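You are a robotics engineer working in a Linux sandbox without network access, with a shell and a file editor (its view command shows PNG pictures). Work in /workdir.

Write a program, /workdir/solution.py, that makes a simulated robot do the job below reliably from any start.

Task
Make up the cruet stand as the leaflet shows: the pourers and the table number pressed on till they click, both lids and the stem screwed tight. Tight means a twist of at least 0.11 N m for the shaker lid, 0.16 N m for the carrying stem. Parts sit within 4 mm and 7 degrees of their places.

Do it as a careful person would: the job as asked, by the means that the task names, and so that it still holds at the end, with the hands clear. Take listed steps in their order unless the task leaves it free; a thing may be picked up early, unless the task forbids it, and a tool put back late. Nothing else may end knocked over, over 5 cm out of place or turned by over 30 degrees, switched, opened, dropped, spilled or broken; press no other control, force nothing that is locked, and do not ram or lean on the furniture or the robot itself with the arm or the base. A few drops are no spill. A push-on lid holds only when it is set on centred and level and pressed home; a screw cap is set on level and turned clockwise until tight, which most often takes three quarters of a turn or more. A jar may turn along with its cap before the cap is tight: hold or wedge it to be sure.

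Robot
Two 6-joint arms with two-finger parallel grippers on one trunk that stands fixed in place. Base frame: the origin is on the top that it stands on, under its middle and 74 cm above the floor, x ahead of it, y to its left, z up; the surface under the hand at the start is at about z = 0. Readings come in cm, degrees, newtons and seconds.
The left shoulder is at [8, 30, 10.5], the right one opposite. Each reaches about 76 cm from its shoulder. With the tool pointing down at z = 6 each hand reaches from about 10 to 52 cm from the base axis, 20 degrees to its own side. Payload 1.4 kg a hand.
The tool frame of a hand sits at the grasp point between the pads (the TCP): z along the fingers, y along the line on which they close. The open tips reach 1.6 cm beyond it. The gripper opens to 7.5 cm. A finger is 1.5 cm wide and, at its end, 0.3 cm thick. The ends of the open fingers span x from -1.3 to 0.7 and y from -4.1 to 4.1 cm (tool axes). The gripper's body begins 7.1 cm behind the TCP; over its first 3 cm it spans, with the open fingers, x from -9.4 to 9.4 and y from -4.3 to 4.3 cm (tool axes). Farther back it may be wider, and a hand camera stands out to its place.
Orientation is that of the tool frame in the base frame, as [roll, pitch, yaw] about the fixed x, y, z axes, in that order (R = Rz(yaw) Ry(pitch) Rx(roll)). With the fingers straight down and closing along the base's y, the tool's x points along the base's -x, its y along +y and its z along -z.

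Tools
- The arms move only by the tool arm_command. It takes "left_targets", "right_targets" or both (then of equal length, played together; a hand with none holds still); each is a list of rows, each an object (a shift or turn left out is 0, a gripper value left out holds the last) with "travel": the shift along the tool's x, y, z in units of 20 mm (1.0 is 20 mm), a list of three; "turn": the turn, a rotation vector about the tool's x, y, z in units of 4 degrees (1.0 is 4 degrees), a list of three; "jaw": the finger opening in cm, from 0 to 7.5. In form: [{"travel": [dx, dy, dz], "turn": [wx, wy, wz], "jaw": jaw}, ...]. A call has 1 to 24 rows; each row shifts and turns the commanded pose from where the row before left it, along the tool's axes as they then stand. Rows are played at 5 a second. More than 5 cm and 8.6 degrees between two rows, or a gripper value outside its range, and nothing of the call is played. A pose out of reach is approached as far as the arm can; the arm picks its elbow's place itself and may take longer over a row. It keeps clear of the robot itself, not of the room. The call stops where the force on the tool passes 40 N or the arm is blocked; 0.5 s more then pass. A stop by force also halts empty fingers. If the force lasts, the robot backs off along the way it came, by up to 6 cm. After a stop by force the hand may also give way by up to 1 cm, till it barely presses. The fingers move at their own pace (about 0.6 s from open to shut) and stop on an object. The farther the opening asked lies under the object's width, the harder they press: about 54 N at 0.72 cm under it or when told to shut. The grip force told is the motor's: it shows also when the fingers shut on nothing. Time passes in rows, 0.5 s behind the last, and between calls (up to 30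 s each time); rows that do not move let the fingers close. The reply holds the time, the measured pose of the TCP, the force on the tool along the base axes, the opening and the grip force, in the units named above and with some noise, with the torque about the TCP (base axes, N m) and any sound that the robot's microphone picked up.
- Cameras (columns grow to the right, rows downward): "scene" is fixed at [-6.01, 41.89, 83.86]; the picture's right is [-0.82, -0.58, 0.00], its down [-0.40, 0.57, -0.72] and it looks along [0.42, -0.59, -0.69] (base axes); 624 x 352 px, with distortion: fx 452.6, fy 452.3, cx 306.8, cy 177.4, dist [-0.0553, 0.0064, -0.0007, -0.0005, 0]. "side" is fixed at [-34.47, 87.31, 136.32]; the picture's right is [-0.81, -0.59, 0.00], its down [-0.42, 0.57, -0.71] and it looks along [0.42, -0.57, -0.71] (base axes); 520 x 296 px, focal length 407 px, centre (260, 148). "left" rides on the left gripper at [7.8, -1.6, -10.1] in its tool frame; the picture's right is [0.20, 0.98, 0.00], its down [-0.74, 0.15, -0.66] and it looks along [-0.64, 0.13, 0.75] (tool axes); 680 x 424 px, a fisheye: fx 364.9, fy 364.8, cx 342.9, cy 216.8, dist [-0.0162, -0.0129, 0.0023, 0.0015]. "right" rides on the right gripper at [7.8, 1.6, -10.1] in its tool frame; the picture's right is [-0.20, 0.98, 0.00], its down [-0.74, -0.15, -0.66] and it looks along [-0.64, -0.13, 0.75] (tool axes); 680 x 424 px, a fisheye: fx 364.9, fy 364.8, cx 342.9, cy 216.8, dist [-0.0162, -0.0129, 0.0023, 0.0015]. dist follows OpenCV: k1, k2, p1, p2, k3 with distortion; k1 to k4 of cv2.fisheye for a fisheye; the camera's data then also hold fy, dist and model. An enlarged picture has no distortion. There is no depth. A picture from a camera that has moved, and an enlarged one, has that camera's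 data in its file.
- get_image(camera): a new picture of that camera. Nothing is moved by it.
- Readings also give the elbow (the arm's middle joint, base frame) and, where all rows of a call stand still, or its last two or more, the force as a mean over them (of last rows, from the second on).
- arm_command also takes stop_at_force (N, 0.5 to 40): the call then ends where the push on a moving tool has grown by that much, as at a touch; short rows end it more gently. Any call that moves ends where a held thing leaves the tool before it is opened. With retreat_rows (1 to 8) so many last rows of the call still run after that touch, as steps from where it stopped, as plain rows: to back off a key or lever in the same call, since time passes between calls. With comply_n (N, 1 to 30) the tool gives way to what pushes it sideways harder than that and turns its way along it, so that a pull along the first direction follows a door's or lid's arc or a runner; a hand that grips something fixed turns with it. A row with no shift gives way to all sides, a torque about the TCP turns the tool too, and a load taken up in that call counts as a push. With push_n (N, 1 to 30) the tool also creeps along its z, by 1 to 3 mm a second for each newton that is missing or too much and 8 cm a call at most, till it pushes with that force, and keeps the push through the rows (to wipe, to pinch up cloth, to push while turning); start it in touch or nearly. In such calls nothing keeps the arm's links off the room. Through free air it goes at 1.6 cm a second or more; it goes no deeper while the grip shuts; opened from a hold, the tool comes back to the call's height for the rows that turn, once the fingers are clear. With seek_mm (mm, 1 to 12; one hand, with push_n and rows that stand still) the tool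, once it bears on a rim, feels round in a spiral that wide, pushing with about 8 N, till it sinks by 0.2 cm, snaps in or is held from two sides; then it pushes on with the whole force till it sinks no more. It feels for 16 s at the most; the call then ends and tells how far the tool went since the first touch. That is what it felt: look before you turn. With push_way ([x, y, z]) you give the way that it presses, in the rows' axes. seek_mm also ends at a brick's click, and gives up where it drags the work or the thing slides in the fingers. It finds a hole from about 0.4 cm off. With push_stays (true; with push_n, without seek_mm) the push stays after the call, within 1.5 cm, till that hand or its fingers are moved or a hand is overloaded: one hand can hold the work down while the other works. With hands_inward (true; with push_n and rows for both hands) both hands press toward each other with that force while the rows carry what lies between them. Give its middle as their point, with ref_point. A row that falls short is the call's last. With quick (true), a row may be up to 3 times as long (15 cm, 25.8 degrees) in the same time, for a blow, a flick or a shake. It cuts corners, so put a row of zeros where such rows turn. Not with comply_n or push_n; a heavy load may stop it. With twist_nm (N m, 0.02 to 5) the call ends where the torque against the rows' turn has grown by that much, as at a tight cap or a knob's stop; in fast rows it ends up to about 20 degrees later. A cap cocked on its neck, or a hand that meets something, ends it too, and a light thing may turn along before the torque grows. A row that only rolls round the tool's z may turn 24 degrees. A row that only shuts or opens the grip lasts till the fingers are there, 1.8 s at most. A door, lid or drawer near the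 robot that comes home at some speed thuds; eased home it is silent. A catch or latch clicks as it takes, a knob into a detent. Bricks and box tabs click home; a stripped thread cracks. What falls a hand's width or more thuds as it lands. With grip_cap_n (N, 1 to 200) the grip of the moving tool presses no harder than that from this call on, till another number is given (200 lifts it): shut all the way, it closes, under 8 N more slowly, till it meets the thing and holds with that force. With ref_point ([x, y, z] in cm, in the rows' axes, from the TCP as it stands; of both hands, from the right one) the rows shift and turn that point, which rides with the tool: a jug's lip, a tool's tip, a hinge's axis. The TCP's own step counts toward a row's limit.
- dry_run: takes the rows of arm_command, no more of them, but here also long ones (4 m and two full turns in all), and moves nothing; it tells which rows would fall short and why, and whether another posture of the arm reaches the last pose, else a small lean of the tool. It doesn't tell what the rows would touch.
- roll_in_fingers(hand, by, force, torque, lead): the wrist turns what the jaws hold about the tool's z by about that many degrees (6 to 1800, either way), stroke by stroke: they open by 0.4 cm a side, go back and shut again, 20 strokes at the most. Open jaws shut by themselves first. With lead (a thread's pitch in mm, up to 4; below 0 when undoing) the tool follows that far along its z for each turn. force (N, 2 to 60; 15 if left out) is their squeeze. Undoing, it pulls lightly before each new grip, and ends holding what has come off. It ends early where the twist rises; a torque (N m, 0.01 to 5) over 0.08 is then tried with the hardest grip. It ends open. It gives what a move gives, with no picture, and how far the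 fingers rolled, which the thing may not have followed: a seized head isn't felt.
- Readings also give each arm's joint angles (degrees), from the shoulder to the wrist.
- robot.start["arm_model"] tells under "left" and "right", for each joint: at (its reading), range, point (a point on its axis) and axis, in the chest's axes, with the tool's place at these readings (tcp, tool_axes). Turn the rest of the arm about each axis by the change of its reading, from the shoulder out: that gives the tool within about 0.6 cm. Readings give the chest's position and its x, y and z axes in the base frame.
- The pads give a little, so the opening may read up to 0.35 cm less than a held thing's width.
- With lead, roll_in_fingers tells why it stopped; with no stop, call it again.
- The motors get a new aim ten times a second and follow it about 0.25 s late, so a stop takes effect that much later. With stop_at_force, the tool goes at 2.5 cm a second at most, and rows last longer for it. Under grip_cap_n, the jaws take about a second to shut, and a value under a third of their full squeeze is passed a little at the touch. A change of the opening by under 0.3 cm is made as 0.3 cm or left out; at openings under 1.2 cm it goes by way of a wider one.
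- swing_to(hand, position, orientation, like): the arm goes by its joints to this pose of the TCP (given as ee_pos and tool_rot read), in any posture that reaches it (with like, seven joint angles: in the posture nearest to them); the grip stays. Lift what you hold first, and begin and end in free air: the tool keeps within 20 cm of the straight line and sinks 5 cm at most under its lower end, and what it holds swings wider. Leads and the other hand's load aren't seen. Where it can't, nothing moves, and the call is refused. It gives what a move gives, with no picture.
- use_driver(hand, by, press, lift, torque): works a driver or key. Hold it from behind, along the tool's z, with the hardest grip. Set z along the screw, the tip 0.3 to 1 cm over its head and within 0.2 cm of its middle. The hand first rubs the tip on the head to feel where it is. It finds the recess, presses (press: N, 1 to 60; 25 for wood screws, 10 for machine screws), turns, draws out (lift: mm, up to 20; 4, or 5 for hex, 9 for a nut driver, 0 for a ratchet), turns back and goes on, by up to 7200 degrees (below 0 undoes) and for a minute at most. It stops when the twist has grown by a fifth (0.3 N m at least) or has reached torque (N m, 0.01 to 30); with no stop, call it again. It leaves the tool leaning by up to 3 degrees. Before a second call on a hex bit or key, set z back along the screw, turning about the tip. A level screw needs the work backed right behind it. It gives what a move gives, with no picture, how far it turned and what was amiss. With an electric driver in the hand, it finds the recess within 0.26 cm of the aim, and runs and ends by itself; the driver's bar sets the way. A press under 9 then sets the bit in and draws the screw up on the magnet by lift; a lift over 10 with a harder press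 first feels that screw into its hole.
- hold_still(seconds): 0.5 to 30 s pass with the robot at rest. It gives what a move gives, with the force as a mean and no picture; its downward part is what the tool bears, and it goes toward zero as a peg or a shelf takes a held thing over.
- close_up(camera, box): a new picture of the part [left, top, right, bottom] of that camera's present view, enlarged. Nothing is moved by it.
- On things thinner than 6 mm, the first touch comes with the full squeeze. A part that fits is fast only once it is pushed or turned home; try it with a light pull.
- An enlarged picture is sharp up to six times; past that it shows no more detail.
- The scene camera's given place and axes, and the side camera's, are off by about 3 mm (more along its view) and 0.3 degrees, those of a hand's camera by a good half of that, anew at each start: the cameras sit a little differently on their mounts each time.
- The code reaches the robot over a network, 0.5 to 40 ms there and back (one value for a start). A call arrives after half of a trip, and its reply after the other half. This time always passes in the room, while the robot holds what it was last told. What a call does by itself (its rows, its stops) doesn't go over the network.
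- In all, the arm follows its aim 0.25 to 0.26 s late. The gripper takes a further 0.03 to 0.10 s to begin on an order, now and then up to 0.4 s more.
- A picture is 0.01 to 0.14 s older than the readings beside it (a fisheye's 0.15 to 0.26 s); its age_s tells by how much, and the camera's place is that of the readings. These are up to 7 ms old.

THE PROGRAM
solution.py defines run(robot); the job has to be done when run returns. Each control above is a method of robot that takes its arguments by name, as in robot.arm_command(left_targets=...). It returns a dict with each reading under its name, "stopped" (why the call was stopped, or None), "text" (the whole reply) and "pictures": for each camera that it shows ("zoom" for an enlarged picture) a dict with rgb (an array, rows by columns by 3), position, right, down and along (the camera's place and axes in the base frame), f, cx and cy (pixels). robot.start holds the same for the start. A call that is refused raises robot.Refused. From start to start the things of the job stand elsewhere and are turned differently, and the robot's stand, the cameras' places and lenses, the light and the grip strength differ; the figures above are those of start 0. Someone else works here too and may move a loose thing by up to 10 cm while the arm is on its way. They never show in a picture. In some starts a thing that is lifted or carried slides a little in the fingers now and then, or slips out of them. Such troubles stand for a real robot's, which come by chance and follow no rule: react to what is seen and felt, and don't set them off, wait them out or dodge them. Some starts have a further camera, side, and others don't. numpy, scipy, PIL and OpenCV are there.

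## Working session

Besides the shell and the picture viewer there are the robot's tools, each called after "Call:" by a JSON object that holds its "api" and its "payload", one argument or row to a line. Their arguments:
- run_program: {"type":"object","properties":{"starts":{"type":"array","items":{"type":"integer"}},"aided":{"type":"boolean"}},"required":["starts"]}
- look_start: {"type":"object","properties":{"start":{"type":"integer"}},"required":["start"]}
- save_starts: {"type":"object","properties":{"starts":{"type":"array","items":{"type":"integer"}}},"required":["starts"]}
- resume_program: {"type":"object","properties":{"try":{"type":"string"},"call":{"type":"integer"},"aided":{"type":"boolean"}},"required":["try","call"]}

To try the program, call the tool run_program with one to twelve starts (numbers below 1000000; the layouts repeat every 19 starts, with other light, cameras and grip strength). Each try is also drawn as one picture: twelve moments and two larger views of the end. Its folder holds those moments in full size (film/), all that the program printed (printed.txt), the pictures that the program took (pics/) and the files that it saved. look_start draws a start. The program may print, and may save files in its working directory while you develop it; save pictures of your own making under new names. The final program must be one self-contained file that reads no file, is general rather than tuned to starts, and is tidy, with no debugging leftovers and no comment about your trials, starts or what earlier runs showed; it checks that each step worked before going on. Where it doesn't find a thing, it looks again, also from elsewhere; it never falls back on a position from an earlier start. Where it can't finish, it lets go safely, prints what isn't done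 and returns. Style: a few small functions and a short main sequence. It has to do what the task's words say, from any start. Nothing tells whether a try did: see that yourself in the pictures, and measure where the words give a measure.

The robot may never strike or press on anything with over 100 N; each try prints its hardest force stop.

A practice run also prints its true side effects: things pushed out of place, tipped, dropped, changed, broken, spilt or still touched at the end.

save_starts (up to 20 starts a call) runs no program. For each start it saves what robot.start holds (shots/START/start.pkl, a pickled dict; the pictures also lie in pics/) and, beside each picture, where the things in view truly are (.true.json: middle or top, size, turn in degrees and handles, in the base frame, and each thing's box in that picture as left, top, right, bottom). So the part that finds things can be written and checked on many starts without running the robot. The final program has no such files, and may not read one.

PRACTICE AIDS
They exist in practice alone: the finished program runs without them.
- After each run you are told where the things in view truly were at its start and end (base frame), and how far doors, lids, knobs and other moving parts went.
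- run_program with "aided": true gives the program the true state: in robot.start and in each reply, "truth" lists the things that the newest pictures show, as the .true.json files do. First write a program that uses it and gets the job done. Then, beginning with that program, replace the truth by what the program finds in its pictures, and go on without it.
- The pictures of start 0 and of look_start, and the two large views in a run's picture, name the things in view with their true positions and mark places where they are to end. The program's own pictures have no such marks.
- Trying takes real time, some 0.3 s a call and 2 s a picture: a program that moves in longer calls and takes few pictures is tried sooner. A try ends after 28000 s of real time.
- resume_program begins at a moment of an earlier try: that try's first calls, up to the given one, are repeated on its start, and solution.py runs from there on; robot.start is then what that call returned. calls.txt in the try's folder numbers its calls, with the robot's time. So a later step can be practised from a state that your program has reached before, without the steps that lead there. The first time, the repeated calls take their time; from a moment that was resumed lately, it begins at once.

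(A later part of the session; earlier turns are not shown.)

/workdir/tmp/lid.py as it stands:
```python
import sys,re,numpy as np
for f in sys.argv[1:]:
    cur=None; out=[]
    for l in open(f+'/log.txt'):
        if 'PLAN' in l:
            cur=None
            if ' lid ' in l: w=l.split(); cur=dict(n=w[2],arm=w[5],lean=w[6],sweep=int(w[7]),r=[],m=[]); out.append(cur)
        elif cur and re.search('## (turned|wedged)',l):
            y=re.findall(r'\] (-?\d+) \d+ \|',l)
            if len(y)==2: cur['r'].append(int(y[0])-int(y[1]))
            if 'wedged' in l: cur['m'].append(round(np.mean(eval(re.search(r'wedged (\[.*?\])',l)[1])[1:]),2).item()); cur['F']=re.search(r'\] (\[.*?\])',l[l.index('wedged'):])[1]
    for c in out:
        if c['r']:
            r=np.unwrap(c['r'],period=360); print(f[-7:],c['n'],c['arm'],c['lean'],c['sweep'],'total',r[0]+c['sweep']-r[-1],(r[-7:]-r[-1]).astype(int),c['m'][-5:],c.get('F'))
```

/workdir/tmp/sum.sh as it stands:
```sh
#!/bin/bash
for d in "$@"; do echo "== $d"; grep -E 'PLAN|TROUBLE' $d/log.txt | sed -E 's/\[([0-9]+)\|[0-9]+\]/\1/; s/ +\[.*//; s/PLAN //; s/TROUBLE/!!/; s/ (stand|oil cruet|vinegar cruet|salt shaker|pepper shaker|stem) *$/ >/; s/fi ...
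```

Call:
{"api": "run_program", "payload": {
  "starts": [95,97,98,101,102,104,105,108,109,110,111,113],
  "aided": true
}}

```text
start 95: the program ran to its end; ended at 1649 s after 958 calls; force stops 0; side effects: none; picture: runs/021_start95/film.png
truly, at the start (base frame, cm): cruet stand base middle [38.0, -22.5, 1.3], turned -90.0 degrees; small oil cruet middle [46.3, 10.1, 5.7], turned -88.0 degrees; small vinegar cruet middle [46.7, -0.9, 5.7], turned -88.0 degrees; glazed salt shaker middle [37.0, -40.7, 3.4], turned -134.0 degrees; glazed pepper shaker middle [37.5, -51.0, 3.4], turned -90.0 degrees; toothpick holder middle [27.5, 4.0, 3.7], turned -88.0 degrees; cruet pourer middle [36.3, 9.8, 3.3], turned -88.0 degrees; cruet pourer middle [46.2, -7.2, 1.7], turned 49.0 degrees; shaker lid middle [28.5, -43.0, 1.4], turned -90.0 degrees; shaker lid middle [28.5, -51.0, 1.4], turned -90.0 degrees; carrying stem middle [47.0, -56.0, 7.6], turned -90.0 degrees; table number middle [43.3, -43.3, 1.3], turned 104.0 degrees; cruet tray middle [38.0, -50.0, 1.1], turned -90.0 degrees; cruet tray middle [37.5, 4.8, 0.9], turned -88.0 degrees
truly, at the end (base frame, cm): cruet stand base middle [38.1, -22.5, 1.3], turned -90.0 degrees; small oil cruet middle [41.0, -16.3, 6.2], turned -107.0 degrees; small vinegar cruet middle [41.1, -28.8, 6.2], turned -71.0 degrees; glazed salt shaker middle [34.4, -16.2, 3.9], turned 178.0 degrees; glazed pepper shaker middle [34.2, -28.6, 3.9], turned 19.0 degrees; toothpick holder middle [34.1, -22.6, 4.2], turned -132.0 degrees; cruet pourer middle [41.0, -16.3, 13.0], turned -159.0 degrees; cruet pourer middle [19.8, -14.7, 1.2], turned -93.0 degrees; shaker lid middle [34.4, -16.2, 6.9],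 turned 100.0 degrees; shaker lid middle [34.2, -28.6, 6.9], turned 164.0 degrees; carrying stem middle [41.1, -22.5, 8.6], turned -36.0 degrees; table number middle [41.1, -22.5, 17.1], turned 90.0 degrees; cruet tray middle [38.0, -50.0, 1.1], turned -90.0 degrees; cruet tray middle [37.5, 4.8, 0.9], turned -88.0 degrees; leaflet middle [64.5, -22.5, 13.3], turned -90.0 degrees
Not done: the second pourer (the right arm was stopped: out of reach)

start 97: the program ran to its end; ended at 1320 s after 824 calls; force stops 0; side effects: none; picture: runs/021_start97/film.png
truly, at the start (base frame, cm): cruet stand base middle [38.0, -22.5, 1.3], turned -90.0 degrees; small oil cruet middle [45.8, 9.8, 5.7], turned -86.0 degrees; small vinegar cruet middle [46.5, -1.2, 5.7], turned -86.0 degrees; glazed salt shaker middle [37.6, -41.4, 3.4], turned -42.0 degrees; glazed pepper shaker middle [36.3, -53.5, 3.4], turned -91.0 degrees; toothpick holder middle [27.2, 3.0, 3.7], turned -86.0 degrees; cruet pourer middle [35.8, 9.1, 3.3], turned -86.0 degrees; cruet pourer middle [36.6, -1.9, 3.3], turned -86.0 degrees; shaker lid middle [27.4, -45.4, 1.4], turned -91.0 degrees; shaker lid middle [27.3, -53.4, 1.4], turned -91.0 degrees; carrying stem middle [45.8, -58.6, 7.6], turned -91.0 degrees; table number middle [50.6, -16.7, 0.9], turned 6.0 degrees; leaflet middle [64.5, -22.5, 13.3], turned -90.0 degrees; cruet tray middle [36.9, -52.5, 1.1], turned -91.0 degrees; cruet tray middle [37.2, 4.2, 0.9], turned -86.0 degrees
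truly, at the end (base frame, cm): cruet stand base middle [38.2, -22.6, 1.3], turned -89.0 degrees; small oil cruet middle [41.0, -16.4, 6.2], turned -79.0 degrees; small vinegar cruet middle [41.3, -28.8, 6.2], turned -55.0 degrees; glazed salt shaker middle [34.4, -16.4, 3.9], turned -102.0 degrees; glazed pepper shaker middle [34.6, -28.8, 3.9], turned -74.0 degrees; toothpick holder middle [34.2, -22.8, 4.2], turned -131.0 degrees; cruet pourer middle [41.0, -16.4, 13.0], turned -101.0 degrees; cruet pourer middle [41.3, -28.8, 13.0], turned -124.0 degrees; shaker lid middle [34.4, -16.4, 6.9], turned 58.0 degrees; shaker lid middle [34.6, -28.8, 6.9], turned 177.0 degrees; carrying stem middle [41.2, -22.5, 8.6], turned -20.0 degrees; table number middle [41.2, -22.5, 17.1], turned 92.0 degrees; cruet tray middle [36.8, -52.5, 1.1], turned -91.0 degrees; cruet tray middle [37.2, 4.1, 0.9], turned -86.0 degrees; leaflet middle [64.5, -22.5, 13.3], turned -90.0 degrees

start 98: the program ran to its end; ended at 1509 s after 928 calls; force stops 0; side effects: none; picture: runs/021_start98/film.png
truly, at the start (base frame, cm): cruet stand base middle [38.0, -2.5, 1.3], turned -90.0 degrees; small oil cruet middle [46.2, 31.2, 5.7], turned -92.0 degrees; small vinegar cruet middle [50.3, 7.5, 5.3], turned 96.0 degrees; glazed salt shaker middle [39.9, -22.1, 3.4], turned 176.0 degrees; glazed pepper shaker middle [35.7, -32.8, 3.4], turned -89.0 degrees; toothpick holder middle [27.0, 26.4, 3.7], turned -92.0 degrees; cruet pourer middle [36.2, 31.6, 3.3], turned -92.0 degrees; cruet pourer middle [50.1, 1.2, 1.3], turned -167.0 degrees; shaker lid middle [26.6, -24.9, 1.4], turned -89.0 degrees; shaker lid middle [26.7, -32.9, 1.4], turned -89.0 degrees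; carrying stem middle [45.3, -37.7, 7.6], turned -89.0 degrees; table number middle [47.0, -21.4, 1.3], turned -23.0 degrees; cruet tray middle [37.0, 26.5, 0.9], turned -92.0 degrees; cruet tray middle [36.2, -31.8, 1.1], turned -89.0 degrees; leaflet middle [65.3, -3.3, 13.3], turned -91.0 degrees; spray arm tray middle [30.0, 40.5, -24.4], turned -90.0 degrees
truly, at the end (base frame, cm): cruet stand base middle [41.5, -7.0, 1.3], turned -88.0 degrees; small oil cruet middle [44.3, -0.7, 6.2], turned -121.0 degrees; small vinegar cruet middle [44.6, -13.0, 6.2], turned 160.0 degrees; glazed salt shaker middle [37.6, -0.9, 3.9], turned 123.0 degrees; glazed pepper shaker middle [37.9, -13.2, 3.9], turned -167.0 degrees; toothpick holder middle [37.6, -7.0, 4.2], turned -123.0 degrees; cruet pourer middle [44.3, -0.7, 13.0], turned -121.0 degrees; cruet pourer middle [44.6, -13.0, 13.0], turned 138.0 degrees; shaker lid middle [37.9, -13.2, 6.9], turned -27.0 degrees; shaker lid middle [37.6, -0.9, 6.9], turned 89.0 degrees; carrying stem middle [44.5, -6.8, 8.6], turned -42.0 degrees; table number middle [44.5, -6.8, 17.1], turned 93.0 degrees; cruet tray middle [36.2, -31.8, 1.1], turned -89.0 degrees; cruet tray middle [37.0, 26.5, 0.9], turned -92.0 degrees; salad spinner lid middle [34.5, -80.5, 25.5], turned to -0.0 degrees (shut 0.0, open 105.0); salad spinner basket middle [35.0, -80.5, 16.9], turned to -0.0 degrees (shut 0.0, open 360.0)
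truly, parts that move: salad spinner basket turns from 0 (shut) to 360 (open) degrees: -0 at the start, -0 to -0 on the way, -0 at the end; salad spinner lid turns from 0 (shut) to 105 (open) degrees: -0 at the start, -0 to -0 on the way, -0 at the end

start 101: the program ran to its end; ended at 1794 s after 1016 calls; force stops 0; side effects: none; picture: runs/021_start101/film.png
truly, at the start (base frame, cm): cruet stand base middle [38.0, -22.5, 1.3], turned -90.0 degrees; small oil cruet middle [47.0, 10.0, 5.7], turned -90.0 degrees; small vinegar cruet middle [47.0, -1.0, 5.7], turned -90.0 degrees; glazed salt shaker middle [37.5, -43.0, 3.4], turned -90.0 degrees; glazed pepper shaker middle [37.5, -51.0, 3.4], turned -90.0 degrees; toothpick holder middle [28.0, 4.5, 3.7], turned -90.0 degrees; cruet pourer middle [37.0, 10.0, 3.3], turned -90.0 degrees; cruet pourer middle [37.0, -1.0, 3.3], turned -90.0 degrees; shaker lid middle [28.5, -43.0, 1.4], turned -90.0 degrees; shaker lid middle [28.5, -51.0, 1.4], turned -90.0 degrees; carrying stem middle [47.0, -56.0, 7.6], turned -90.0 degrees; table number middle [49.0, -41.0, 1.3], turned -166.0 degrees; cruet tray middle [38.0, -50.0, 1.1], turned -90.0 degrees; cruet tray middle [38.0, 5.0, 0.9], turned -90.0 degrees; hub spacer middle [39.0, 28.0, -23.9], turned -90.0 degrees; hub seal middle [30.0, 28.0, -24.2], turned -90.0 degrees
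truly, at the end (base frame, cm): cruet stand base middle [38.2, -22.6, 1.3], turned -91.0 degrees; small oil cruet middle [41.1, -16.5, 6.2], turned -80.0 degrees; small vinegar cruet middle [41.0, -29.0, 6.2], turned -119.0 degrees; glazed salt shaker middle [34.5, -16.4, 3.9], turned -129.0 degrees; glazed pepper shaker middle [34.3, -28.7, 3.9], turned -96.0 degrees; toothpick holder middle [34.2, -22.7, 4.2], turned -129.0 degrees; cruet pourer middle [41.0, -29.0, 13.0], turned -144.0 degrees; cruet pourer middle [41.1, -16.5, 13.0], turned -112.0 degrees; shaker lid middle [34.5, -16.4, 6.9], turned 86.0 degrees; shaker lid middle [34.3, -28.7, 6.9], turned 77.0 degrees; carrying stem middle [41.2, -22.6, 8.6], turned -23.0 degrees; table number middle [20.9, -30.1, 0.9], turned -148.0 degrees; cruet tray middle [38.0, -50.0, 1.1], turned -90.0 degrees; cruet tray middle [38.1, 4.9, 0.9], turned -90.0 degrees; leaflet middle [64.5, -22.5, 13.3], turned -90.0 degrees
truly, parts that move: salad spinner basket turns from 0 (shut) to 360 (open) degrees: -0 at the start, -0 to -0 on the way, -0 at the end
Not done: the table number (the right arm was stopped: out of reach)

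start 102: the program ran to its end; ended at 1498 s after 979 calls; force stops 0; side effects: none; picture: runs/021_start102/film.png
truly, at the start (base frame, cm): cruet stand base middle [38.0, -2.5, 1.3], turned -90.0 degrees; small oil cruet middle [46.2, 29.7, 5.7], turned -91.0 degrees; small vinegar cruet middle [46.3, 16.0, 5.7], turned -101.0 degrees; glazed salt shaker middle [37.5, -23.0, 3.4], turned -90.0 degrees; glazed pepper shaker middle [37.5, -31.0, 3.4], turned -90.0 degrees; toothpick holder middle [27.1, 24.6, 3.7], turned -91.0 degrees; cruet pourer middle [36.2, 29.9, 3.3], turned -91.0 degrees; cruet pourer middle [49.9, -5.8, 1.3], turned -143.0 degrees; shaker lid middle [28.5, -23.0, 1.4], turned -90.0 degrees; shaker lid middle [28.5, -31.0, 1.4], turned -90.0 degrees; carrying stem middle [47.0, -36.0, 7.6], turned -90.0 degrees; table number middle [48.8, -21.9, 1.3], turned 160.0 degrees; cruet tray middle [38.0, -30.0, 1.1], turned -90.0 degrees; cruet tray middle [37.1, 24.9, 0.9], turned -91.0 degrees; leaflet middle [64.9, 0.8, 13.3], turned -89.0 degrees
truly, at the end (base frame, cm): cruet stand base middle [37.9, -2.4, 1.3], turned -89.0 degrees; small oil cruet middle [40.7, 3.8, 6.2], turned -112.0 degrees; small vinegar cruet middle [40.9, -8.6, 6.2], turned -86.0 degrees; glazed salt shaker middle [34.1, 3.7, 3.9], turned -155.0 degrees; glazed pepper shaker middle [34.2, -8.6, 3.9], turned -113.0 degrees; toothpick holder middle [33.9, -2.6, 4.2], turned -130.0 degrees; cruet pourer middle [40.7, 3.8, 13.0], turned -121.0 degrees; cruet pourer middle [40.9, -8.6, 13.0], turned -146.0 degrees; shaker lid middle [34.1, 3.7, 6.9], turned -27.0 degrees; shaker lid middle [34.2, -8.6, 6.9], turned 84.0 degrees;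 carrying stem middle [40.9, -2.4, 8.6], turned -38.0 degrees; table number middle [40.9, -2.4, 17.1], turned 91.0 degrees; cruet tray middle [38.0, -30.0, 1.1], turned -90.0 degrees; cruet tray middle [37.1, 24.8, 0.9], turned -91.0 degrees; salad spinner lid middle [34.5, -80.5, 25.5], turned to -0.0 degrees (shut 0.0, open 105.0); salad spinner basket middle [35.0, -80.5, 16.9], turned to -0.0 degrees (shut 0.0, open 360.0)
truly, parts that move: salad spinner lid turns from 0 (shut) to 105 (open) degrees: -0 at the start, -0 to -0 on the way, -0 at the end; salad spinner basket turns from 0 (shut) to 360 (open) degrees: -0 at the start, -0 to -0 on the way, -0 at the end

start 104: the program ran to its end; ended at 1640 s after 976 calls; force stops 0; side effects: none; picture: runs/021_start104/film.png
truly, at the start (base frame, cm): cruet stand base middle [38.0, -22.5, 1.3], turned -90.0 degrees; small oil cruet middle [46.4, 8.8, 5.7], turned -90.0 degrees; small vinegar cruet middle [46.4, -2.2, 5.7], turned -90.0 degrees; glazed salt shaker middle [39.8, -38.9, 3.4], turned -105.0 degrees; glazed pepper shaker middle [37.4, -50.8, 3.4], turned -90.0 degrees; toothpick holder middle [27.4, 3.3, 3.7], turned -90.0 degrees; cruet pourer middle [36.4, 8.8, 3.3], turned -90.0 degrees; cruet pourer middle [50.9, -11.6, 1.3], turned -74.0 degrees; shaker lid middle [28.4, -42.8, 1.4], turned -90.0 degrees; shaker lid middle [28.4, -50.8, 1.4], turned -90.0 degrees; carrying stem middle [46.8, -55.9, 7.6], turned -90.0 degrees; table number middle [51.2, -44.1, 1.3], turned -25.0 degrees; cruet tray middle [37.9, -49.8, 1.1], turned -90.0 degrees; cruet tray middle [37.4, 3.8, 0.9], turned -90.0 degrees; spray arm tray middle [30.0, 20.5, -24.4], turned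 -90.0 degrees; burger press plunger middle [6.0, -97.0, 30.2], slid to -0.0 (shut 0.0, open 8.5)
truly, at the end (base frame, cm): cruet stand base middle [38.1, -22.5, 1.3], turned -90.0 degrees; small oil cruet middle [41.1, -16.4, 6.2], turned -94.0 degrees; small vinegar cruet middle [41.3, -28.6, 6.2], turned -60.0 degrees; glazed salt shaker middle [34.5, -16.4, 3.9], turned 177.0 degrees; glazed pepper shaker middle [34.4, -28.6, 3.9], turned -137.0 degrees; toothpick holder middle [34.3, -22.6, 4.2], turned -135.0 degrees; cruet pourer middle [41.1, -16.4, 13.0], turned -111.0 degrees; cruet pourer middle [41.3, -28.6, 13.0], turned -117.0 degrees; shaker lid middle [34.5, -16.4, 6.9], turned 71.0 degrees; shaker lid middle [34.4, -28.6, 6.9], turned 82.0 degrees; carrying stem middle [41.1, -22.5, 8.6], turned -28.0 degrees; table number middle [41.1, -22.5, 17.1], turned 91.0 degrees; cruet tray middle [37.5, -49.8, 1.1], turned -90.0 degrees; cruet tray middle [37.4, 3.8, 0.9], turned -90.0 degrees; leaflet middle [64.5, -22.5, 13.3], turned -90.0 degrees
truly, parts that move: burger press plunger slides from 0 (shut) to 85 (open) mm: -0 at the start, -0 to -0 on the way, -0 at the end; salad spinner basket turns from 0 (shut) to 360 (open) degrees: -0 at the start, -0 to -0 on the way, -0 at the end

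start 105: the program ran to its end; ended at 1658 s after 1016 calls; force stops 0; side effects: none; picture: runs/021_start105/film.png
truly, at the start (base frame, cm): cruet stand base middle [38.0, -22.5, 1.3], turned -90.0 degrees; small oil cruet middle [47.0, 10.0, 5.7], turned -90.0 degrees; small vinegar cruet middle [47.0, -1.0, 5.7], turned -90.0 degrees; glazed salt shaker middle [49.0, -30.7, 3.0], turned -17.0 degrees; glazed pepper shaker middle [36.1, -50.9, 3.4], turned -88.0 degrees; toothpick holder middle [28.0, 4.5, 3.7], turned -90.0 degrees; cruet pourer middle [37.0, 10.0, 3.3], turned -90.0 degrees; cruet pourer middle [51.5, -9.1, 1.4], turned -103.0 degrees; shaker lid middle [26.7, -43.2, 1.4], turned -88.0 degrees; shaker lid middle [27.1, -51.2, 1.4], turned -88.0 degrees; carrying stem middle [45.8, -55.5, 7.6], turned -88.0 degrees; table number middle [43.9, -37.9, 1.5], turned 117.0 degrees; cruet tray middle [36.5, -49.8, 1.1], turned -88.0 degrees; cruet tray middle [38.0, 5.0, 0.9], turned -90.0 degrees; salad spinner basket middle [35.0, -100.5, 16.9], turned to -0.0 degrees (shut 0.0, open 360.0); salad spinner middle [35.9, -100.5, 18.7], turned -90.0 degrees
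truly, at the end (base frame, cm): cruet stand base middle [38.1, -22.5, 1.3], turned -89.0 degrees; small oil cruet middle [40.9, -16.2, 6.2], turned -108.0 degrees; small vinegar cruet middle [41.3, -28.7, 6.2], turned -129.0 degrees; glazed salt shaker middle [34.2, -16.3, 3.9], turned -37.0 degrees; glazed pepper shaker middle [34.4, -28.7, 3.9], turned -115.0 degrees; toothpick holder middle [34.1, -22.7, 4.2], turned -129.0 degrees; cruet pourer middle [40.9, -16.2, 13.0], turned -116.0 degrees; cruet pourer middle [41.3, -28.7, 13.0], turned -113.0 degrees; shaker lid middle [34.2, -16.3, 6.9], turned 100.0 degrees; shaker lid middle [34.4, -28.7, 6.9], turned 65.0 degrees; carrying stem middle [41.1, -22.5, 8.6], turned -16.0 degrees; table number middle [41.1, -22.5, 17.1], turned 92.0 degrees; cruet tray middle [36.5, -49.8, 1.1], turned -88.0 degrees; leaflet middle [65.0, -25.2, 13.3], turned -90.0 degrees; cruet tray middle [38.1, 4.8, 0.9], turned -89.0 degrees
truly, parts that move: salad spinner basket turns from 0 (shut) to 360 (open) degrees: -0 at the start, -0 to -0 on the way, -0 at the end

start 108: the program ran to its end; ended at 2937 s after 1429 calls; force stops 0; side effects: none; picture: runs/021_start108/film.png
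truly, at the start (base frame, cm): cruet stand base middle [38.0, -22.5, 1.3], turned -90.0 degrees; small oil cruet middle [47.0, 10.0, 5.7], turned -90.0 degrees; small vinegar cruet middle [47.0, -1.0, 5.7], turned -90.0 degrees; glazed salt shaker middle [46.8, -44.2, 3.4], turned -139.0 degrees; glazed pepper shaker middle [35.8, -54.1, 3.4], turned -92.0 degrees; toothpick holder middle [28.0, 4.5, 3.7], turned -90.0 degrees; cruet pourer middle [37.0, 10.0, 3.3], turned -90.0 degrees; cruet pourer middle [37.0, -1.0, 3.3], turned -90.0 degrees; shaker lid middle [27.0, -45.8, 1.4], turned -92.0 degrees; shaker lid middle [26.8, -53.8, 1.4], turned -92.0 degrees; carrying stem middle [45.2, -59.3, 7.6], turned -92.0 degrees; table number middle [49.9, -22.0, 0.9], turned -131.0 degrees; cruet tray middle [36.3, -53.1, 1.1], turned -92.0 degrees; cruet tray middle [38.0, 5.0, 0.9], turned -90.0 degrees
truly, at the end (base frame, cm): cruet stand base middle [38.3, -22.6, 1.3], turned -89.0 degrees; small oil cruet middle [45.1, -20.6, 3.9], turned -162.0 degrees; small vinegar cruet middle [41.5, -28.8, 6.2], turned -71.0 degrees; glazed salt shaker middle [34.4, -16.6, 3.9], turned -170.0 degrees; glazed pepper shaker middle [34.5, -28.8, 3.9], turned -71.0 degrees; toothpick holder middle [34.3, -22.8, 4.2], turned -132.0 degrees; cruet pourer middle [41.5, -28.8, 13.0], turned -142.0 degrees; cruet pourer middle [49.8, -25.0, 1.4], turned -139.0 degrees; shaker lid middle [34.5, -28.8, 6.9], turned 90.0 degrees; shaker lid middle [34.4, -16.6, 6.9], turned 113.0 degrees; carrying stem middle [41.3, -22.6, 8.6], turned -19.0 degrees; table number middle [38.0, -25.7, 2.3], turned -7.0 degrees; cruet tray middle [36.3, -53.1, 1.1], turned -92.0 degrees; cruet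 tray middle [40.3, -7.4, 8.8], turned -151.0 degrees; leaflet middle [64.5, -22.5, 13.3], turned -90.0 degrees
Not done: the table number (no way to take the table number)

start 109: the program ran to its end; ended at 1494 s after 935 calls; force stops 0; side effects: none; picture: runs/021_start109/film.png
truly, at the start (base frame, cm): cruet stand base middle [33.0, -7.5, 1.3], turned -90.0 degrees; small oil cruet middle [40.0, 26.7, 5.7], turned -91.0 degrees; small vinegar cruet middle [44.7, -15.3, 5.3], turned -7.0 degrees; glazed salt shaker middle [34.5, -25.9, 3.4], turned -35.0 degrees; glazed pepper shaker middle [32.5, -36.0, 3.4], turned -90.0 degrees; toothpick holder middle [20.9, 21.6, 3.7], turned -91.0 degrees; cruet pourer middle [30.0, 26.9, 3.3], turned -91.0 degrees; cruet pourer middle [44.7, 3.6, 1.3], turned 139.0 degrees; shaker lid middle [23.5, -28.0, 1.4], turned -90.0 degrees; shaker lid middle [23.5, -36.0, 1.4], turned -90.0 degrees; carrying stem middle [42.0, -41.0, 7.6], turned -90.0 degrees; table number middle [45.7, -25.4, 1.3], turned -106.0 degrees; cruet tray middle [30.9, 21.9, 0.9], turned -91.0 degrees; cruet tray middle [33.0, -35.0, 1.1], turned -90.0 degrees; leaflet middle [59.9, -6.0, 13.3], turned -90.0 degrees
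truly, at the end (base frame, cm): cruet stand base middle [33.0, -7.5, 1.3], turned -90.0 degrees; small oil cruet middle [36.0, -1.4, 6.2], turned -129.0 degrees; small vinegar cruet middle [36.2, -13.7, 6.2], turned 4.0 degrees; glazed salt shaker middle [29.3, -1.3, 3.9], turned -129.0 degrees; glazed pepper shaker middle [29.2, -13.6, 3.9], turned -97.0 degrees; toothpick holder middle [29.1, -7.6, 4.2], turned -131.0 degrees; cruet pourer middle [36.0, -1.4, 13.0], turned -103.0 degrees; cruet pourer middle [36.2, -13.7, 13.0], turned -140.0 degrees; shaker lid middle [29.3, -1.3, 6.9], turned 22.0 degrees; shaker lid middle [29.2, -13.6, 6.9], turned 94.0 degrees; carrying stem middle [36.0, -7.5, 8.6], turned -17.0 degrees; table number middle [36.0, -7.5, 17.1], turned 90.0 degrees; cruet tray middle [33.0, -35.0, 1.1], turned -90.0 degrees; cruet tray middle [30.8, 21.9, 0.9], turned -91.0 degrees

start 110: the program ran to its end; ended at 1578 s after 982 calls; force stops 0; side effects: none; picture: runs/021_start110/film.png
truly, at the start (base frame, cm): cruet stand base middle [38.0, -22.5, 1.3], turned -90.0 degrees; small oil cruet middle [45.8, 9.6, 5.7], turned -86.0 degrees; small vinegar cruet middle [48.2, -3.3, 5.7], turned 35.0 degrees; glazed salt shaker middle [51.3, -33.4, 3.0], turned 169.0 degrees; glazed pepper shaker middle [36.4, -55.8, 3.4], turned -87.0 degrees; toothpick holder middle [27.2, 2.9, 3.7], turned -86.0 degrees; cruet pourer middle [35.8, 9.0, 3.3], turned -86.0 degrees; cruet pourer middle [36.5, -2.0, 3.3], turned -86.0 degrees; shaker lid middle [27.0, -48.3, 1.4], turned -87.0 degrees; shaker lid middle [27.4, -56.3, 1.4], turned -87.0 degrees; carrying stem middle [46.2, -60.3, 7.6], turned -87.0 degrees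; table number middle [41.6, -43.1, 1.5], turned 116.0 degrees; leaflet middle [65.2, -23.6, 13.3], turned -89.0 degrees; cruet tray middle [37.2, 4.1, 0.9], turned -86.0 degrees; cruet tray middle [36.9, -54.8, 1.1], turned -87.0 degrees
truly, at the end (base frame, cm): cruet stand base middle [38.0, -22.5, 1.3], turned -90.0 degrees; small oil cruet middle [41.0, -16.4, 6.2], turned -80.0 degrees; small vinegar cruet middle [41.0, -28.8, 6.2], turned -4.0 degrees; glazed salt shaker middle [34.4, -16.3, 3.9], turned 51.0 degrees; glazed pepper shaker middle [34.2, -28.6, 3.9], turned -77.0 degrees; toothpick holder middle [34.1, -22.5, 4.2], turned -126.0 degrees; cruet pourer middle [41.0, -16.4, 13.0], turned -99.0 degrees; cruet pourer middle [41.0, -28.8, 13.0], turned -124.0 degrees; shaker lid middle [34.4, -16.3, 6.9], turned 87.0 degrees; shaker lid middle [34.2, -28.6, 6.9], turned 104.0 degrees; carrying stem middle [41.0, -22.5, 8.6], turned -19.0 degrees; table number middle [41.0, -22.5, 17.1], turned 91.0 degrees; cruet tray middle [36.8, -54.8, 1.1], turned -87.0 degrees; cruet tray middle [37.2, 4.1, 0.9], turned -86.0 degrees; leaflet middle [65.2, -23.6, 13.3], turned -89.0 degrees

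start 111: the program ran to its end; ended at 1694 s after 1068 calls; force stops 0; side effects: none; picture: runs/021_start111/film.png
truly, at the start (base frame, cm): cruet stand base middle [38.0, -2.5, 1.3], turned -90.0 degrees; small oil cruet middle [46.4, 30.2, 5.7], turned -92.0 degrees; small vinegar cruet middle [47.3, 18.2, 5.7], turned -73.0 degrees; glazed salt shaker middle [37.1, -18.2, 3.4], turned 168.0 degrees; glazed pepper shaker middle [34.8, -30.6, 3.4], turned -84.0 degrees; toothpick holder middle [27.2, 25.4, 3.7], turned -92.0 degrees; cruet pourer middle [36.4, 30.6, 3.3], turned -92.0 degrees; cruet pourer middle [50.4, 4.5, 1.3], turned -5.0 degrees; shaker lid middle [25.0, -23.6, 1.4], turned -84.0 degrees; shaker lid middle [25.9, -31.5, 1.4], turned -84.0 degrees; carrying stem middle [44.8, -34.5, 7.6], turned -84.0 degrees; table number middle [49.6, -8.1, 0.9], turned -18.0 degrees; cruet tray middle [37.2, 25.5, 0.9], turned -92.0 degrees; cruet tray middle [35.2, -29.5, 1.1], turned -84.0 degrees; leaflet middle [64.5, -2.5, 13.3], turned -90.0 degrees
truly, at the end (base frame, cm): cruet stand base middle [38.0, -2.5, 1.3], turned -90.0 degrees; small oil cruet middle [41.0, 3.6, 6.2], turned -125.0 degrees; small vinegar cruet middle [41.2, -8.7, 6.2], turned -61.0 degrees; glazed salt shaker middle [34.3, 3.6, 3.9], turned 90.0 degrees; glazed pepper shaker middle [34.1, -8.8, 3.9], turned -163.0 degrees; toothpick holder middle [34.1, -2.5, 4.2], turned -138.0 degrees; cruet pourer middle [41.0, 3.6, 13.0], turned -129.0 degrees; cruet pourer middle [41.2, -8.7, 13.0], turned 46.0 degrees; shaker lid middle [34.3, 3.6, 6.9], turned 40.0 degrees; shaker lid middle [34.1, -8.8, 6.9], turned 25.0 degrees; carrying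 stem middle [41.0, -2.5, 8.6], turned -20.0 degrees; table number middle [41.0, -2.5, 17.1], turned 90.0 degrees; cruet tray middle [35.2, -29.5, 1.1], turned -84.0 degrees; cruet tray middle [37.2, 25.5, 0.9], turned -92.0 degrees; salad spinner basket middle [35.0, -80.5, 16.9], turned to -0.0 degrees (shut 0.0, open 360.0); salad spinner lid middle [34.5, -80.5, 25.5], turned to -0.0 degrees (shut 0.0, open 105.0)
truly, parts that move: salad spinner lid turns from 0 (shut) to 105 (open) degrees: -0 at the start, -0 to -0 on the way, -0 at the end; salad spinner basket turns from 0 (shut) to 360 (open) degrees: -0 at the start, -0 to -0 on the way, -0 at the end

start 113: the program ran to its end; ended at 2880 s after 1291 calls; force stops 0; side effects: none; picture: runs/021_start113/film.png
truly, at the start (base frame, cm): cruet stand base middle [38.0, -22.5, 1.3], turned -90.0 degrees; small oil cruet middle [47.0, 10.0, 5.7], turned -90.0 degrees; small vinegar cruet middle [47.0, -1.0, 5.7], turned -90.0 degrees; glazed salt shaker middle [39.3, -40.4, 3.4], turned -138.0 degrees; glazed pepper shaker middle [36.3, -52.5, 3.4], turned -91.0 degrees; toothpick holder middle [28.0, 4.5, 3.7], turned -90.0 degrees; cruet pourer middle [37.0, 10.0, 3.3], turned -90.0 degrees; cruet pourer middle [37.0, -1.0, 3.3], turned -90.0 degrees; shaker lid middle [27.5, -44.3, 1.4], turned -91.0 degrees; shaker lid middle [27.3, -52.3, 1.4], turned -91.0 degrees; carrying stem middle [45.7, -57.7, 7.6], turned -91.0 degrees; table number middle [50.9, -26.4, 0.9], turned 50.0 degrees; leaflet middle [64.7, -24.0, 13.3], turned -90.0 degrees; cruet tray middle [36.8, -51.5, 1.1], turned -91.0 degrees; cruet tray middle [38.0, 5.0, 0.9], turned -90.0 degrees
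truly, at the end (base frame, cm): cruet stand base middle [38.2, -22.6, 1.3], turned -89.0 degrees; small oil cruet middle [41.1, -16.5, 6.2], turned -87.0 degrees; small vinegar cruet middle [41.4, -28.8, 6.2], turned -74.0 degrees; glazed salt shaker middle [34.4, -16.4, 3.9], turned 144.0 degrees; glazed pepper shaker middle [34.4, -28.7, 3.9], turned -151.0 degrees; toothpick holder middle [34.2, -22.7, 4.2], turned -125.0 degrees; cruet pourer middle [41.4, -28.8, 13.0], turned -156.0 degrees; cruet pourer middle [41.1, -16.5, 13.0], turned -110.0 degrees; shaker lid middle [34.4, -16.4, 6.9], turned 80.0 degrees; shaker lid middle [34.4, -28.7, 6.9], turned 76.0 degrees; carrying stem middle [41.2, -22.5, 8.6], turned -25.0 degrees; table number middle [50.9, -26.4, 0.9], turned 50.0 degrees; cruet tray middle [36.8, -51.5, 1.1], turned -91.0 degrees; cruet tray middle [38.0, 5.0, 0.9], turned -90.0 degrees; leaflet middle [66.2, -23.0, 13.3], turned -87.0 degrees
Not done: the table number (the table number is not where it was)
```

```bash
cd /workdir/runs; ../tmp/sum.sh 021_start{95,101,108,113}; python3 ../tmp/lid.py 021_* | tr '\n' ' ' | cut -c1-900
```

```text
== 021_start95
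; 35 2pourer 18.4 l90 0; 66 number 21.3 r110 0; 91 stem 4.4 r40 120 >; 237 oil 2.3 l45>; 277 vinegar 4.7 r50>; 344 1pourer 2.9 r25>; 388 2pourer 7.2 r55>; 396 !! rarm was stopped: out of reach; 404 2pourer 7.1 r55>; 411 !! rarm was stopped: out of reach; 419 2pourer 7.5 r55>; 426 !! rarm was stopped: out of reach; 434 2pourer 7.5 r55>; 442 !! rarm was stopped: out of reach; 450 2pourer 7.1 r55>; 458 !! rarm was stopped: out of reach; 466 2pourer 7.2 r55>; 474 !! rarm was stopped: out of reach; 482 2pourer 7.1 r55>; 490 !! rarm was stopped: out of reach; 498 2pourer 7.2 r55>; 506 !! rarm was stopped: out of reach; 514 2pourer 7.2 r55>; 522 !! rarm was stopped: out of reach; 522 salt 2.6 r40>; 565 pepper 2.5 r40>; 610 1lid 16.1 r-10 45 >; 769 2lid 12.1 r25 120 >; 871 holder 5.2 r45>; 918 number 11.7 r75>
== 021_start101
; 24 number 19.6 r-95 0; 47 stem 4.1 r35 135 >; 173 oil 3.3 l50>; 214 vinegar 3.3 r-20>; 261 1pourer 2.3 r20>; 312 2pourer 2.5 r25>; 357 salt 2.6 r40>; 396 pepper 2.9 r40>; 435 1lid 15.8 r-5 45 >; 589 2lid 21.9 r-10 30 >; 803 holder 5.5 r45>; 857 number 11.3 r75>; 866 !! rarm was stopped: out of reach; 875 number 11.1 r75>; 884 !! rarm was stopped: out of reach; 893 number 11.3 r75>; 901 !! rarm was stopped: out of reach; 910 number 11.4 r75>; 919 !! rarm was stopped: out of reach; 928 number 11.4 r75>; 937 !! rarm was stopped: out of reach; 946 number 11.2 r75>; 955 !! rarm was stopped: out of reach; 964 number 11.2 r75>; 972 !! rarm was stopped: out of reach; 981 number 11.1 r75>; 990 !! rarm was stopped: out of reach; 999 number 11.0 r75>; 1008 !! rarm was stopped: out of reach
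== 021_start108
; 38 number 21.4 r-80 0; 58 stem 4.6 r40 120 >; 196 oil 3.2 l50>; 241 vinegar 3.9 r50>; 294 1pourer 2.8 r25>; 340 2pourer 2.9 r30>; 389 salt 2.5 r40>; 442 pepper 2.8 r40>; 489 1lid 17.0 r-10 45 >; 644 2lid 21.4 r-10 30 >; 856 holder 4.9 r45>; 913 number 10.0 r75>; 965 !! number missing; 992 number 95.7 r-90 0; 1008 !! number missing; 1117 !! no way to take number++++++
== 021_start113
; 51 number 42.8 r150 0; 55 !! number missing++; 149 stem 4.1 r35 135 >; 283 oil 3.2 l50>; 328 vinegar 5.6 r50>; 370 1pourer 2.3 r25>; 415 2pourer 2.5 r25>; 464 salt 2.5 r40>; 513 pepper 2.9 r40>; 550 1lid 14.6 r-10 60 >; 689 2lid 19.9 r-10 30 >; 916 holder 4.9 r45>; 981 !! number missing++++++++
tart101 first right -5 45 total 541 [190 146 102  58  19   0   0] [0.04, 0.14, 0.15] [-3.5, 6.0, 22.6] tart101 second right -10 30 total 542 [105  76  49  21   0   0   0] [0.05, 0.06, 0.14, 0.16, 0.16] [-3.5, -7.1, 23.9] tart102 first right 35 60 total 541 [251 194 136  79  24   0   0] [0.07, 0.15, 0.16] [-4.6, 4.2, 23.7] tart102 second right -5 45 total 540 [191 148 105  63  22   0   0] [0.02, 0.14, 0.13] [-4.0, -7.5, 23.5] tart104 first right -10 60 total 542 [249 190 133  74  17   0   0] [0.02, 0.16, 0.18] [-4.4, 5.1, 22.3] tart104 second right -5 30 total 541 [87 60 30  8 -1 -1  0] [-0.0, 0.06, 0.13, 0.12, 0.16] [-5.7, -6.1, 24.3] tart105 first right -10 45 total 541 [194 150 107  63  23   0   0] [0.01, 0.15, 0.17] [-5.8, 6.1, 24.1] tart105 second right -10 30 total 541 [82 52 26  5  0 -1  0] [0.03, 0.11, 0.15, 0.16, 0.16] [-3.3, -6.7, 22.3] tart108 first right -10 45 total 541 [195 
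```

```bash
cd /workdir/runs; for s in 97 98 102 104 105 109 110 111; do echo "== $s"; grep -E 'TROUBLE' 021_start$s/log.txt | cut -c1-100; done; grep -E "located|TROUBLE|PLAN|gripped" 021_start108/log.txt | cut -c1-130 | head -60
```

```text
== 97
[338|606] TROUBLE the salt shaker is not where it was
== 98
== 102
[120|248] TROUBLE the stem did not go into its place
== 104
== 105
== 109
[145|311] TROUBLE the stem did not go into its place
== 110
== 111
[413|727] TROUBLE the second pourer is not where it was
[5|7] located stand 0.66/0.00 [0.11 1.28 0.  ] tilt 0/0 yaw -1 -90.0
[16|47] located first tray 0.85/0.78 [1.62 0.54 0.  ] tilt 0/0 yaw 1 -92.0
[16|47] located second tray 0.78/0.51 [0.52 0.92 0.  ] tilt 0/0 yaw 1 -90.0
[16|47] located leaflet 0.40/0.39 [ 56.8  -32.59   0.06] yaw -1 None
[16|47] located oil cruet 0.76/0.32 [-0.06  1.03  0.  ] tilt 0/0 yaw 0 -90.0
[16|47] located vinegar cruet 0.70/0.38 [0.68 1.04 0.  ] tilt 0/0 yaw 0 -90.0
[16|47] located toothpick holder 0.74/0.00 [ 0.44  0.56 -0.  ] tilt 0/0 yaw 0 -90.0
[16|47] located table number 0.88/0.00 [1.01 0.85 0.  ] tilt 105/105 axis 135 -131.0
[16|47] located pepper shaker 0.84/0.00 [1.6 0.8 0. ] tilt 0/0 yaw 0 -92.0
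[16|47] located stem 0.56/0.23 [ 1.9   0.58 -0.05] tilt 0/0 yaw 0 -92.0
[16|47] located first pourer 0.70/0.69 [ 0.69  0.85 -0.1 ] tilt 0/0 yaw 0 -90.0
[16|47] located second pourer 0.69/0.41 [-0.06  0.81 -0.1 ] tilt 0/0 yaw 0 -90.0
[16|47] located salt shaker 0.72/0.29 [1.42 0.9  0.  ] tilt 0/0 yaw 0 -139.0
[16|47] located first lid 0.54/0.46 [ 1.89  0.38 -0.05] tilt 0/0 yaw 0 -92.0
[16|47] located second lid 0.46/0.00 [ 1.69  0.63 -0.05] tilt 0/0 yaw 0 -92.0
[31|96] located second lid 0.54/0.00 [ 1.64  0.51 -0.05] tilt 0/0 yaw 0 -92.0
[36|110] located table number 0.80/0.00 [1.56 1.07 0.  ] tilt 105/105 axis 135 -131.0
[38|110] PLAN table number 21.4 right -80 0  [-0.48  0.84 -0.26] [ 25.14 -31.98   1.55]
[47|132]   gripped table number 4.28 58.9 [ 1.84  1.09 -0.15] tilt 105/105
[58|150] PLAN stem 4.6 right 40 120 stand [0. 0. 1.] [3.   0.   1.45]
[68|165]   gripped stem 2.62 58.5 [2.46 0.74 0.02] tilt 0/0
[103|216]   gripped stem 2.62 59.1 [1.89 1.05 0.11] tilt 1/0
[111|233]   gripped stem 2.62 58.8 [1.9  1.05 0.1 ] tilt 1/0
[119|248]   gripped stem 2.62 59.1 [1.91 1.06 0.06] tilt 1/0
[127|264]   gripped stem 2.62 58.7 [1.92 1.06 0.13] tilt 1/0
[135|279]   gripped stem 2.62 59.2 [1.83 1.17 0.11] tilt 1/0
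[143|296]   gripped stem 2.6 59.0 [1.93 1.07 0.08] tilt 0/0
[151|312]   gripped stem 2.6 58.8 [1.93 1.07 0.16] tilt 0/0
[159|328]   gripped stem 2.62 59.0 [1.94 1.08 0.11] tilt 0/0
[167|343]   gripped stem 2.62 59.0 [1.84 1.08 0.09] tilt 0/0
[175|359]   gripped stem 2.62 58.7 [1.84 1.08 0.17] tilt 0/0
[183|376]   gripped stem 2.62 59.1 [1.84 1.08 0.14] tilt 0/0
[191|392]   gripped stem 2.65 58.5 [1.66 1.18 0.12] tilt 0/0
[196|401] PLAN oil cruet 3.2 left 50 0 stand [0. 0. 1.] [3.  6.2 0.9]
[207|417]   gripped oil cruet 4.47 59.1 [ 0.94  1.16 -0.09] tilt 0/0
[241|463] PLAN vinegar cruet 3.9 right 50 0 stand [0. 0. 1.] [ 3.  -6.2  0.9]
[256|493]   gripped vinegar cruet 4.68 59.1 [ 1.19  1.35 -0.06] tilt 0/0
[294|544] PLAN first pourer 2.8 right 25 0 oil cruet [0. 0. 1.] [0.   0.   9.15]
[306|571]   gripped first pourer 2.08 59.0 [ 1.14  1.09 -0.14] tilt 0/0
[340|612] PLAN second pourer 2.9 right 30 0 vinegar cruet [0. 0. 1.] [0.   0.   9.15]
[352|634]   gripped second pourer 2.06 58.9 [ 1.05  1.06 -0.18] tilt 1/0
[389|681] PLAN salt shaker 2.5 right 40 0 stand [0. 0. 1.] [-3.8  6.2  0.9]
[402|700]   gripped salt shaker 3.7 58.5 [ 2.31  1.26 -0.08] tilt 0/0
[442|752] PLAN pepper shaker 2.8 right 40 0 stand [0. 0. 1.] [-3.8 -6.2  0.9]
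[453|769]   gripped pepper shaker 3.67 59.0 [ 2.81  0.9  -0.09] tilt 0/0
[489|805] PLAN first lid 17.0 right -10 45 salt shaker [0. 0. 1.] [0.   0.   4.95]
[500|822]   gripped first lid 3.63 57.8 [ 2.71  0.58 -0.1 ] tilt 1/0
[534|873]   gripped first lid 3.61 58.8 [2.   1.06 0.  ] tilt 0/1
[542|886]   gripped first lid 3.59 59.0 [ 1.98  1.07 -0.01] tilt 0/0
[550|900]   gripped first lid 3.63 58.9 [ 2.01  1.07 -0.02] tilt 0/0
[558|913]   gripped first lid 3.61 59.5 [ 2.13  1.14 -0.05] tilt 0/1
[566|927]   gripped first lid 3.61 59.2 [2.   1.03 0.04] tilt 0/0
[574|940]   gripped first lid 3.63 59.0 [2.01 1.12 0.02] tilt 0/1
[582|954]   gripped first lid 3.63 59.0 [2.04 1.02 0.09] tilt 0/0
[590|967]   gripped first lid 3.63 58.6 [1.95 1.02 0.07] tilt 0/0
[598|980]   gripped first lid 3.63 58.8 [2.06 1.04 0.05] tilt 0/0
[606|994]   gripped first lid 3.63 58.6 [2.05 1.02 0.12] tilt 0/0
[614|1007]   gripped first lid 3.63 59.1 [1.96 1.02 0.1 ] tilt 0/0
[625|1022]   gripped first lid 3.67 58.8 [2.04 1.01 0.07] tilt 0/0
[636|1038]   gripped first lid 3.67 58.9 [1.96 1.04 0.04] tilt 0/0
```

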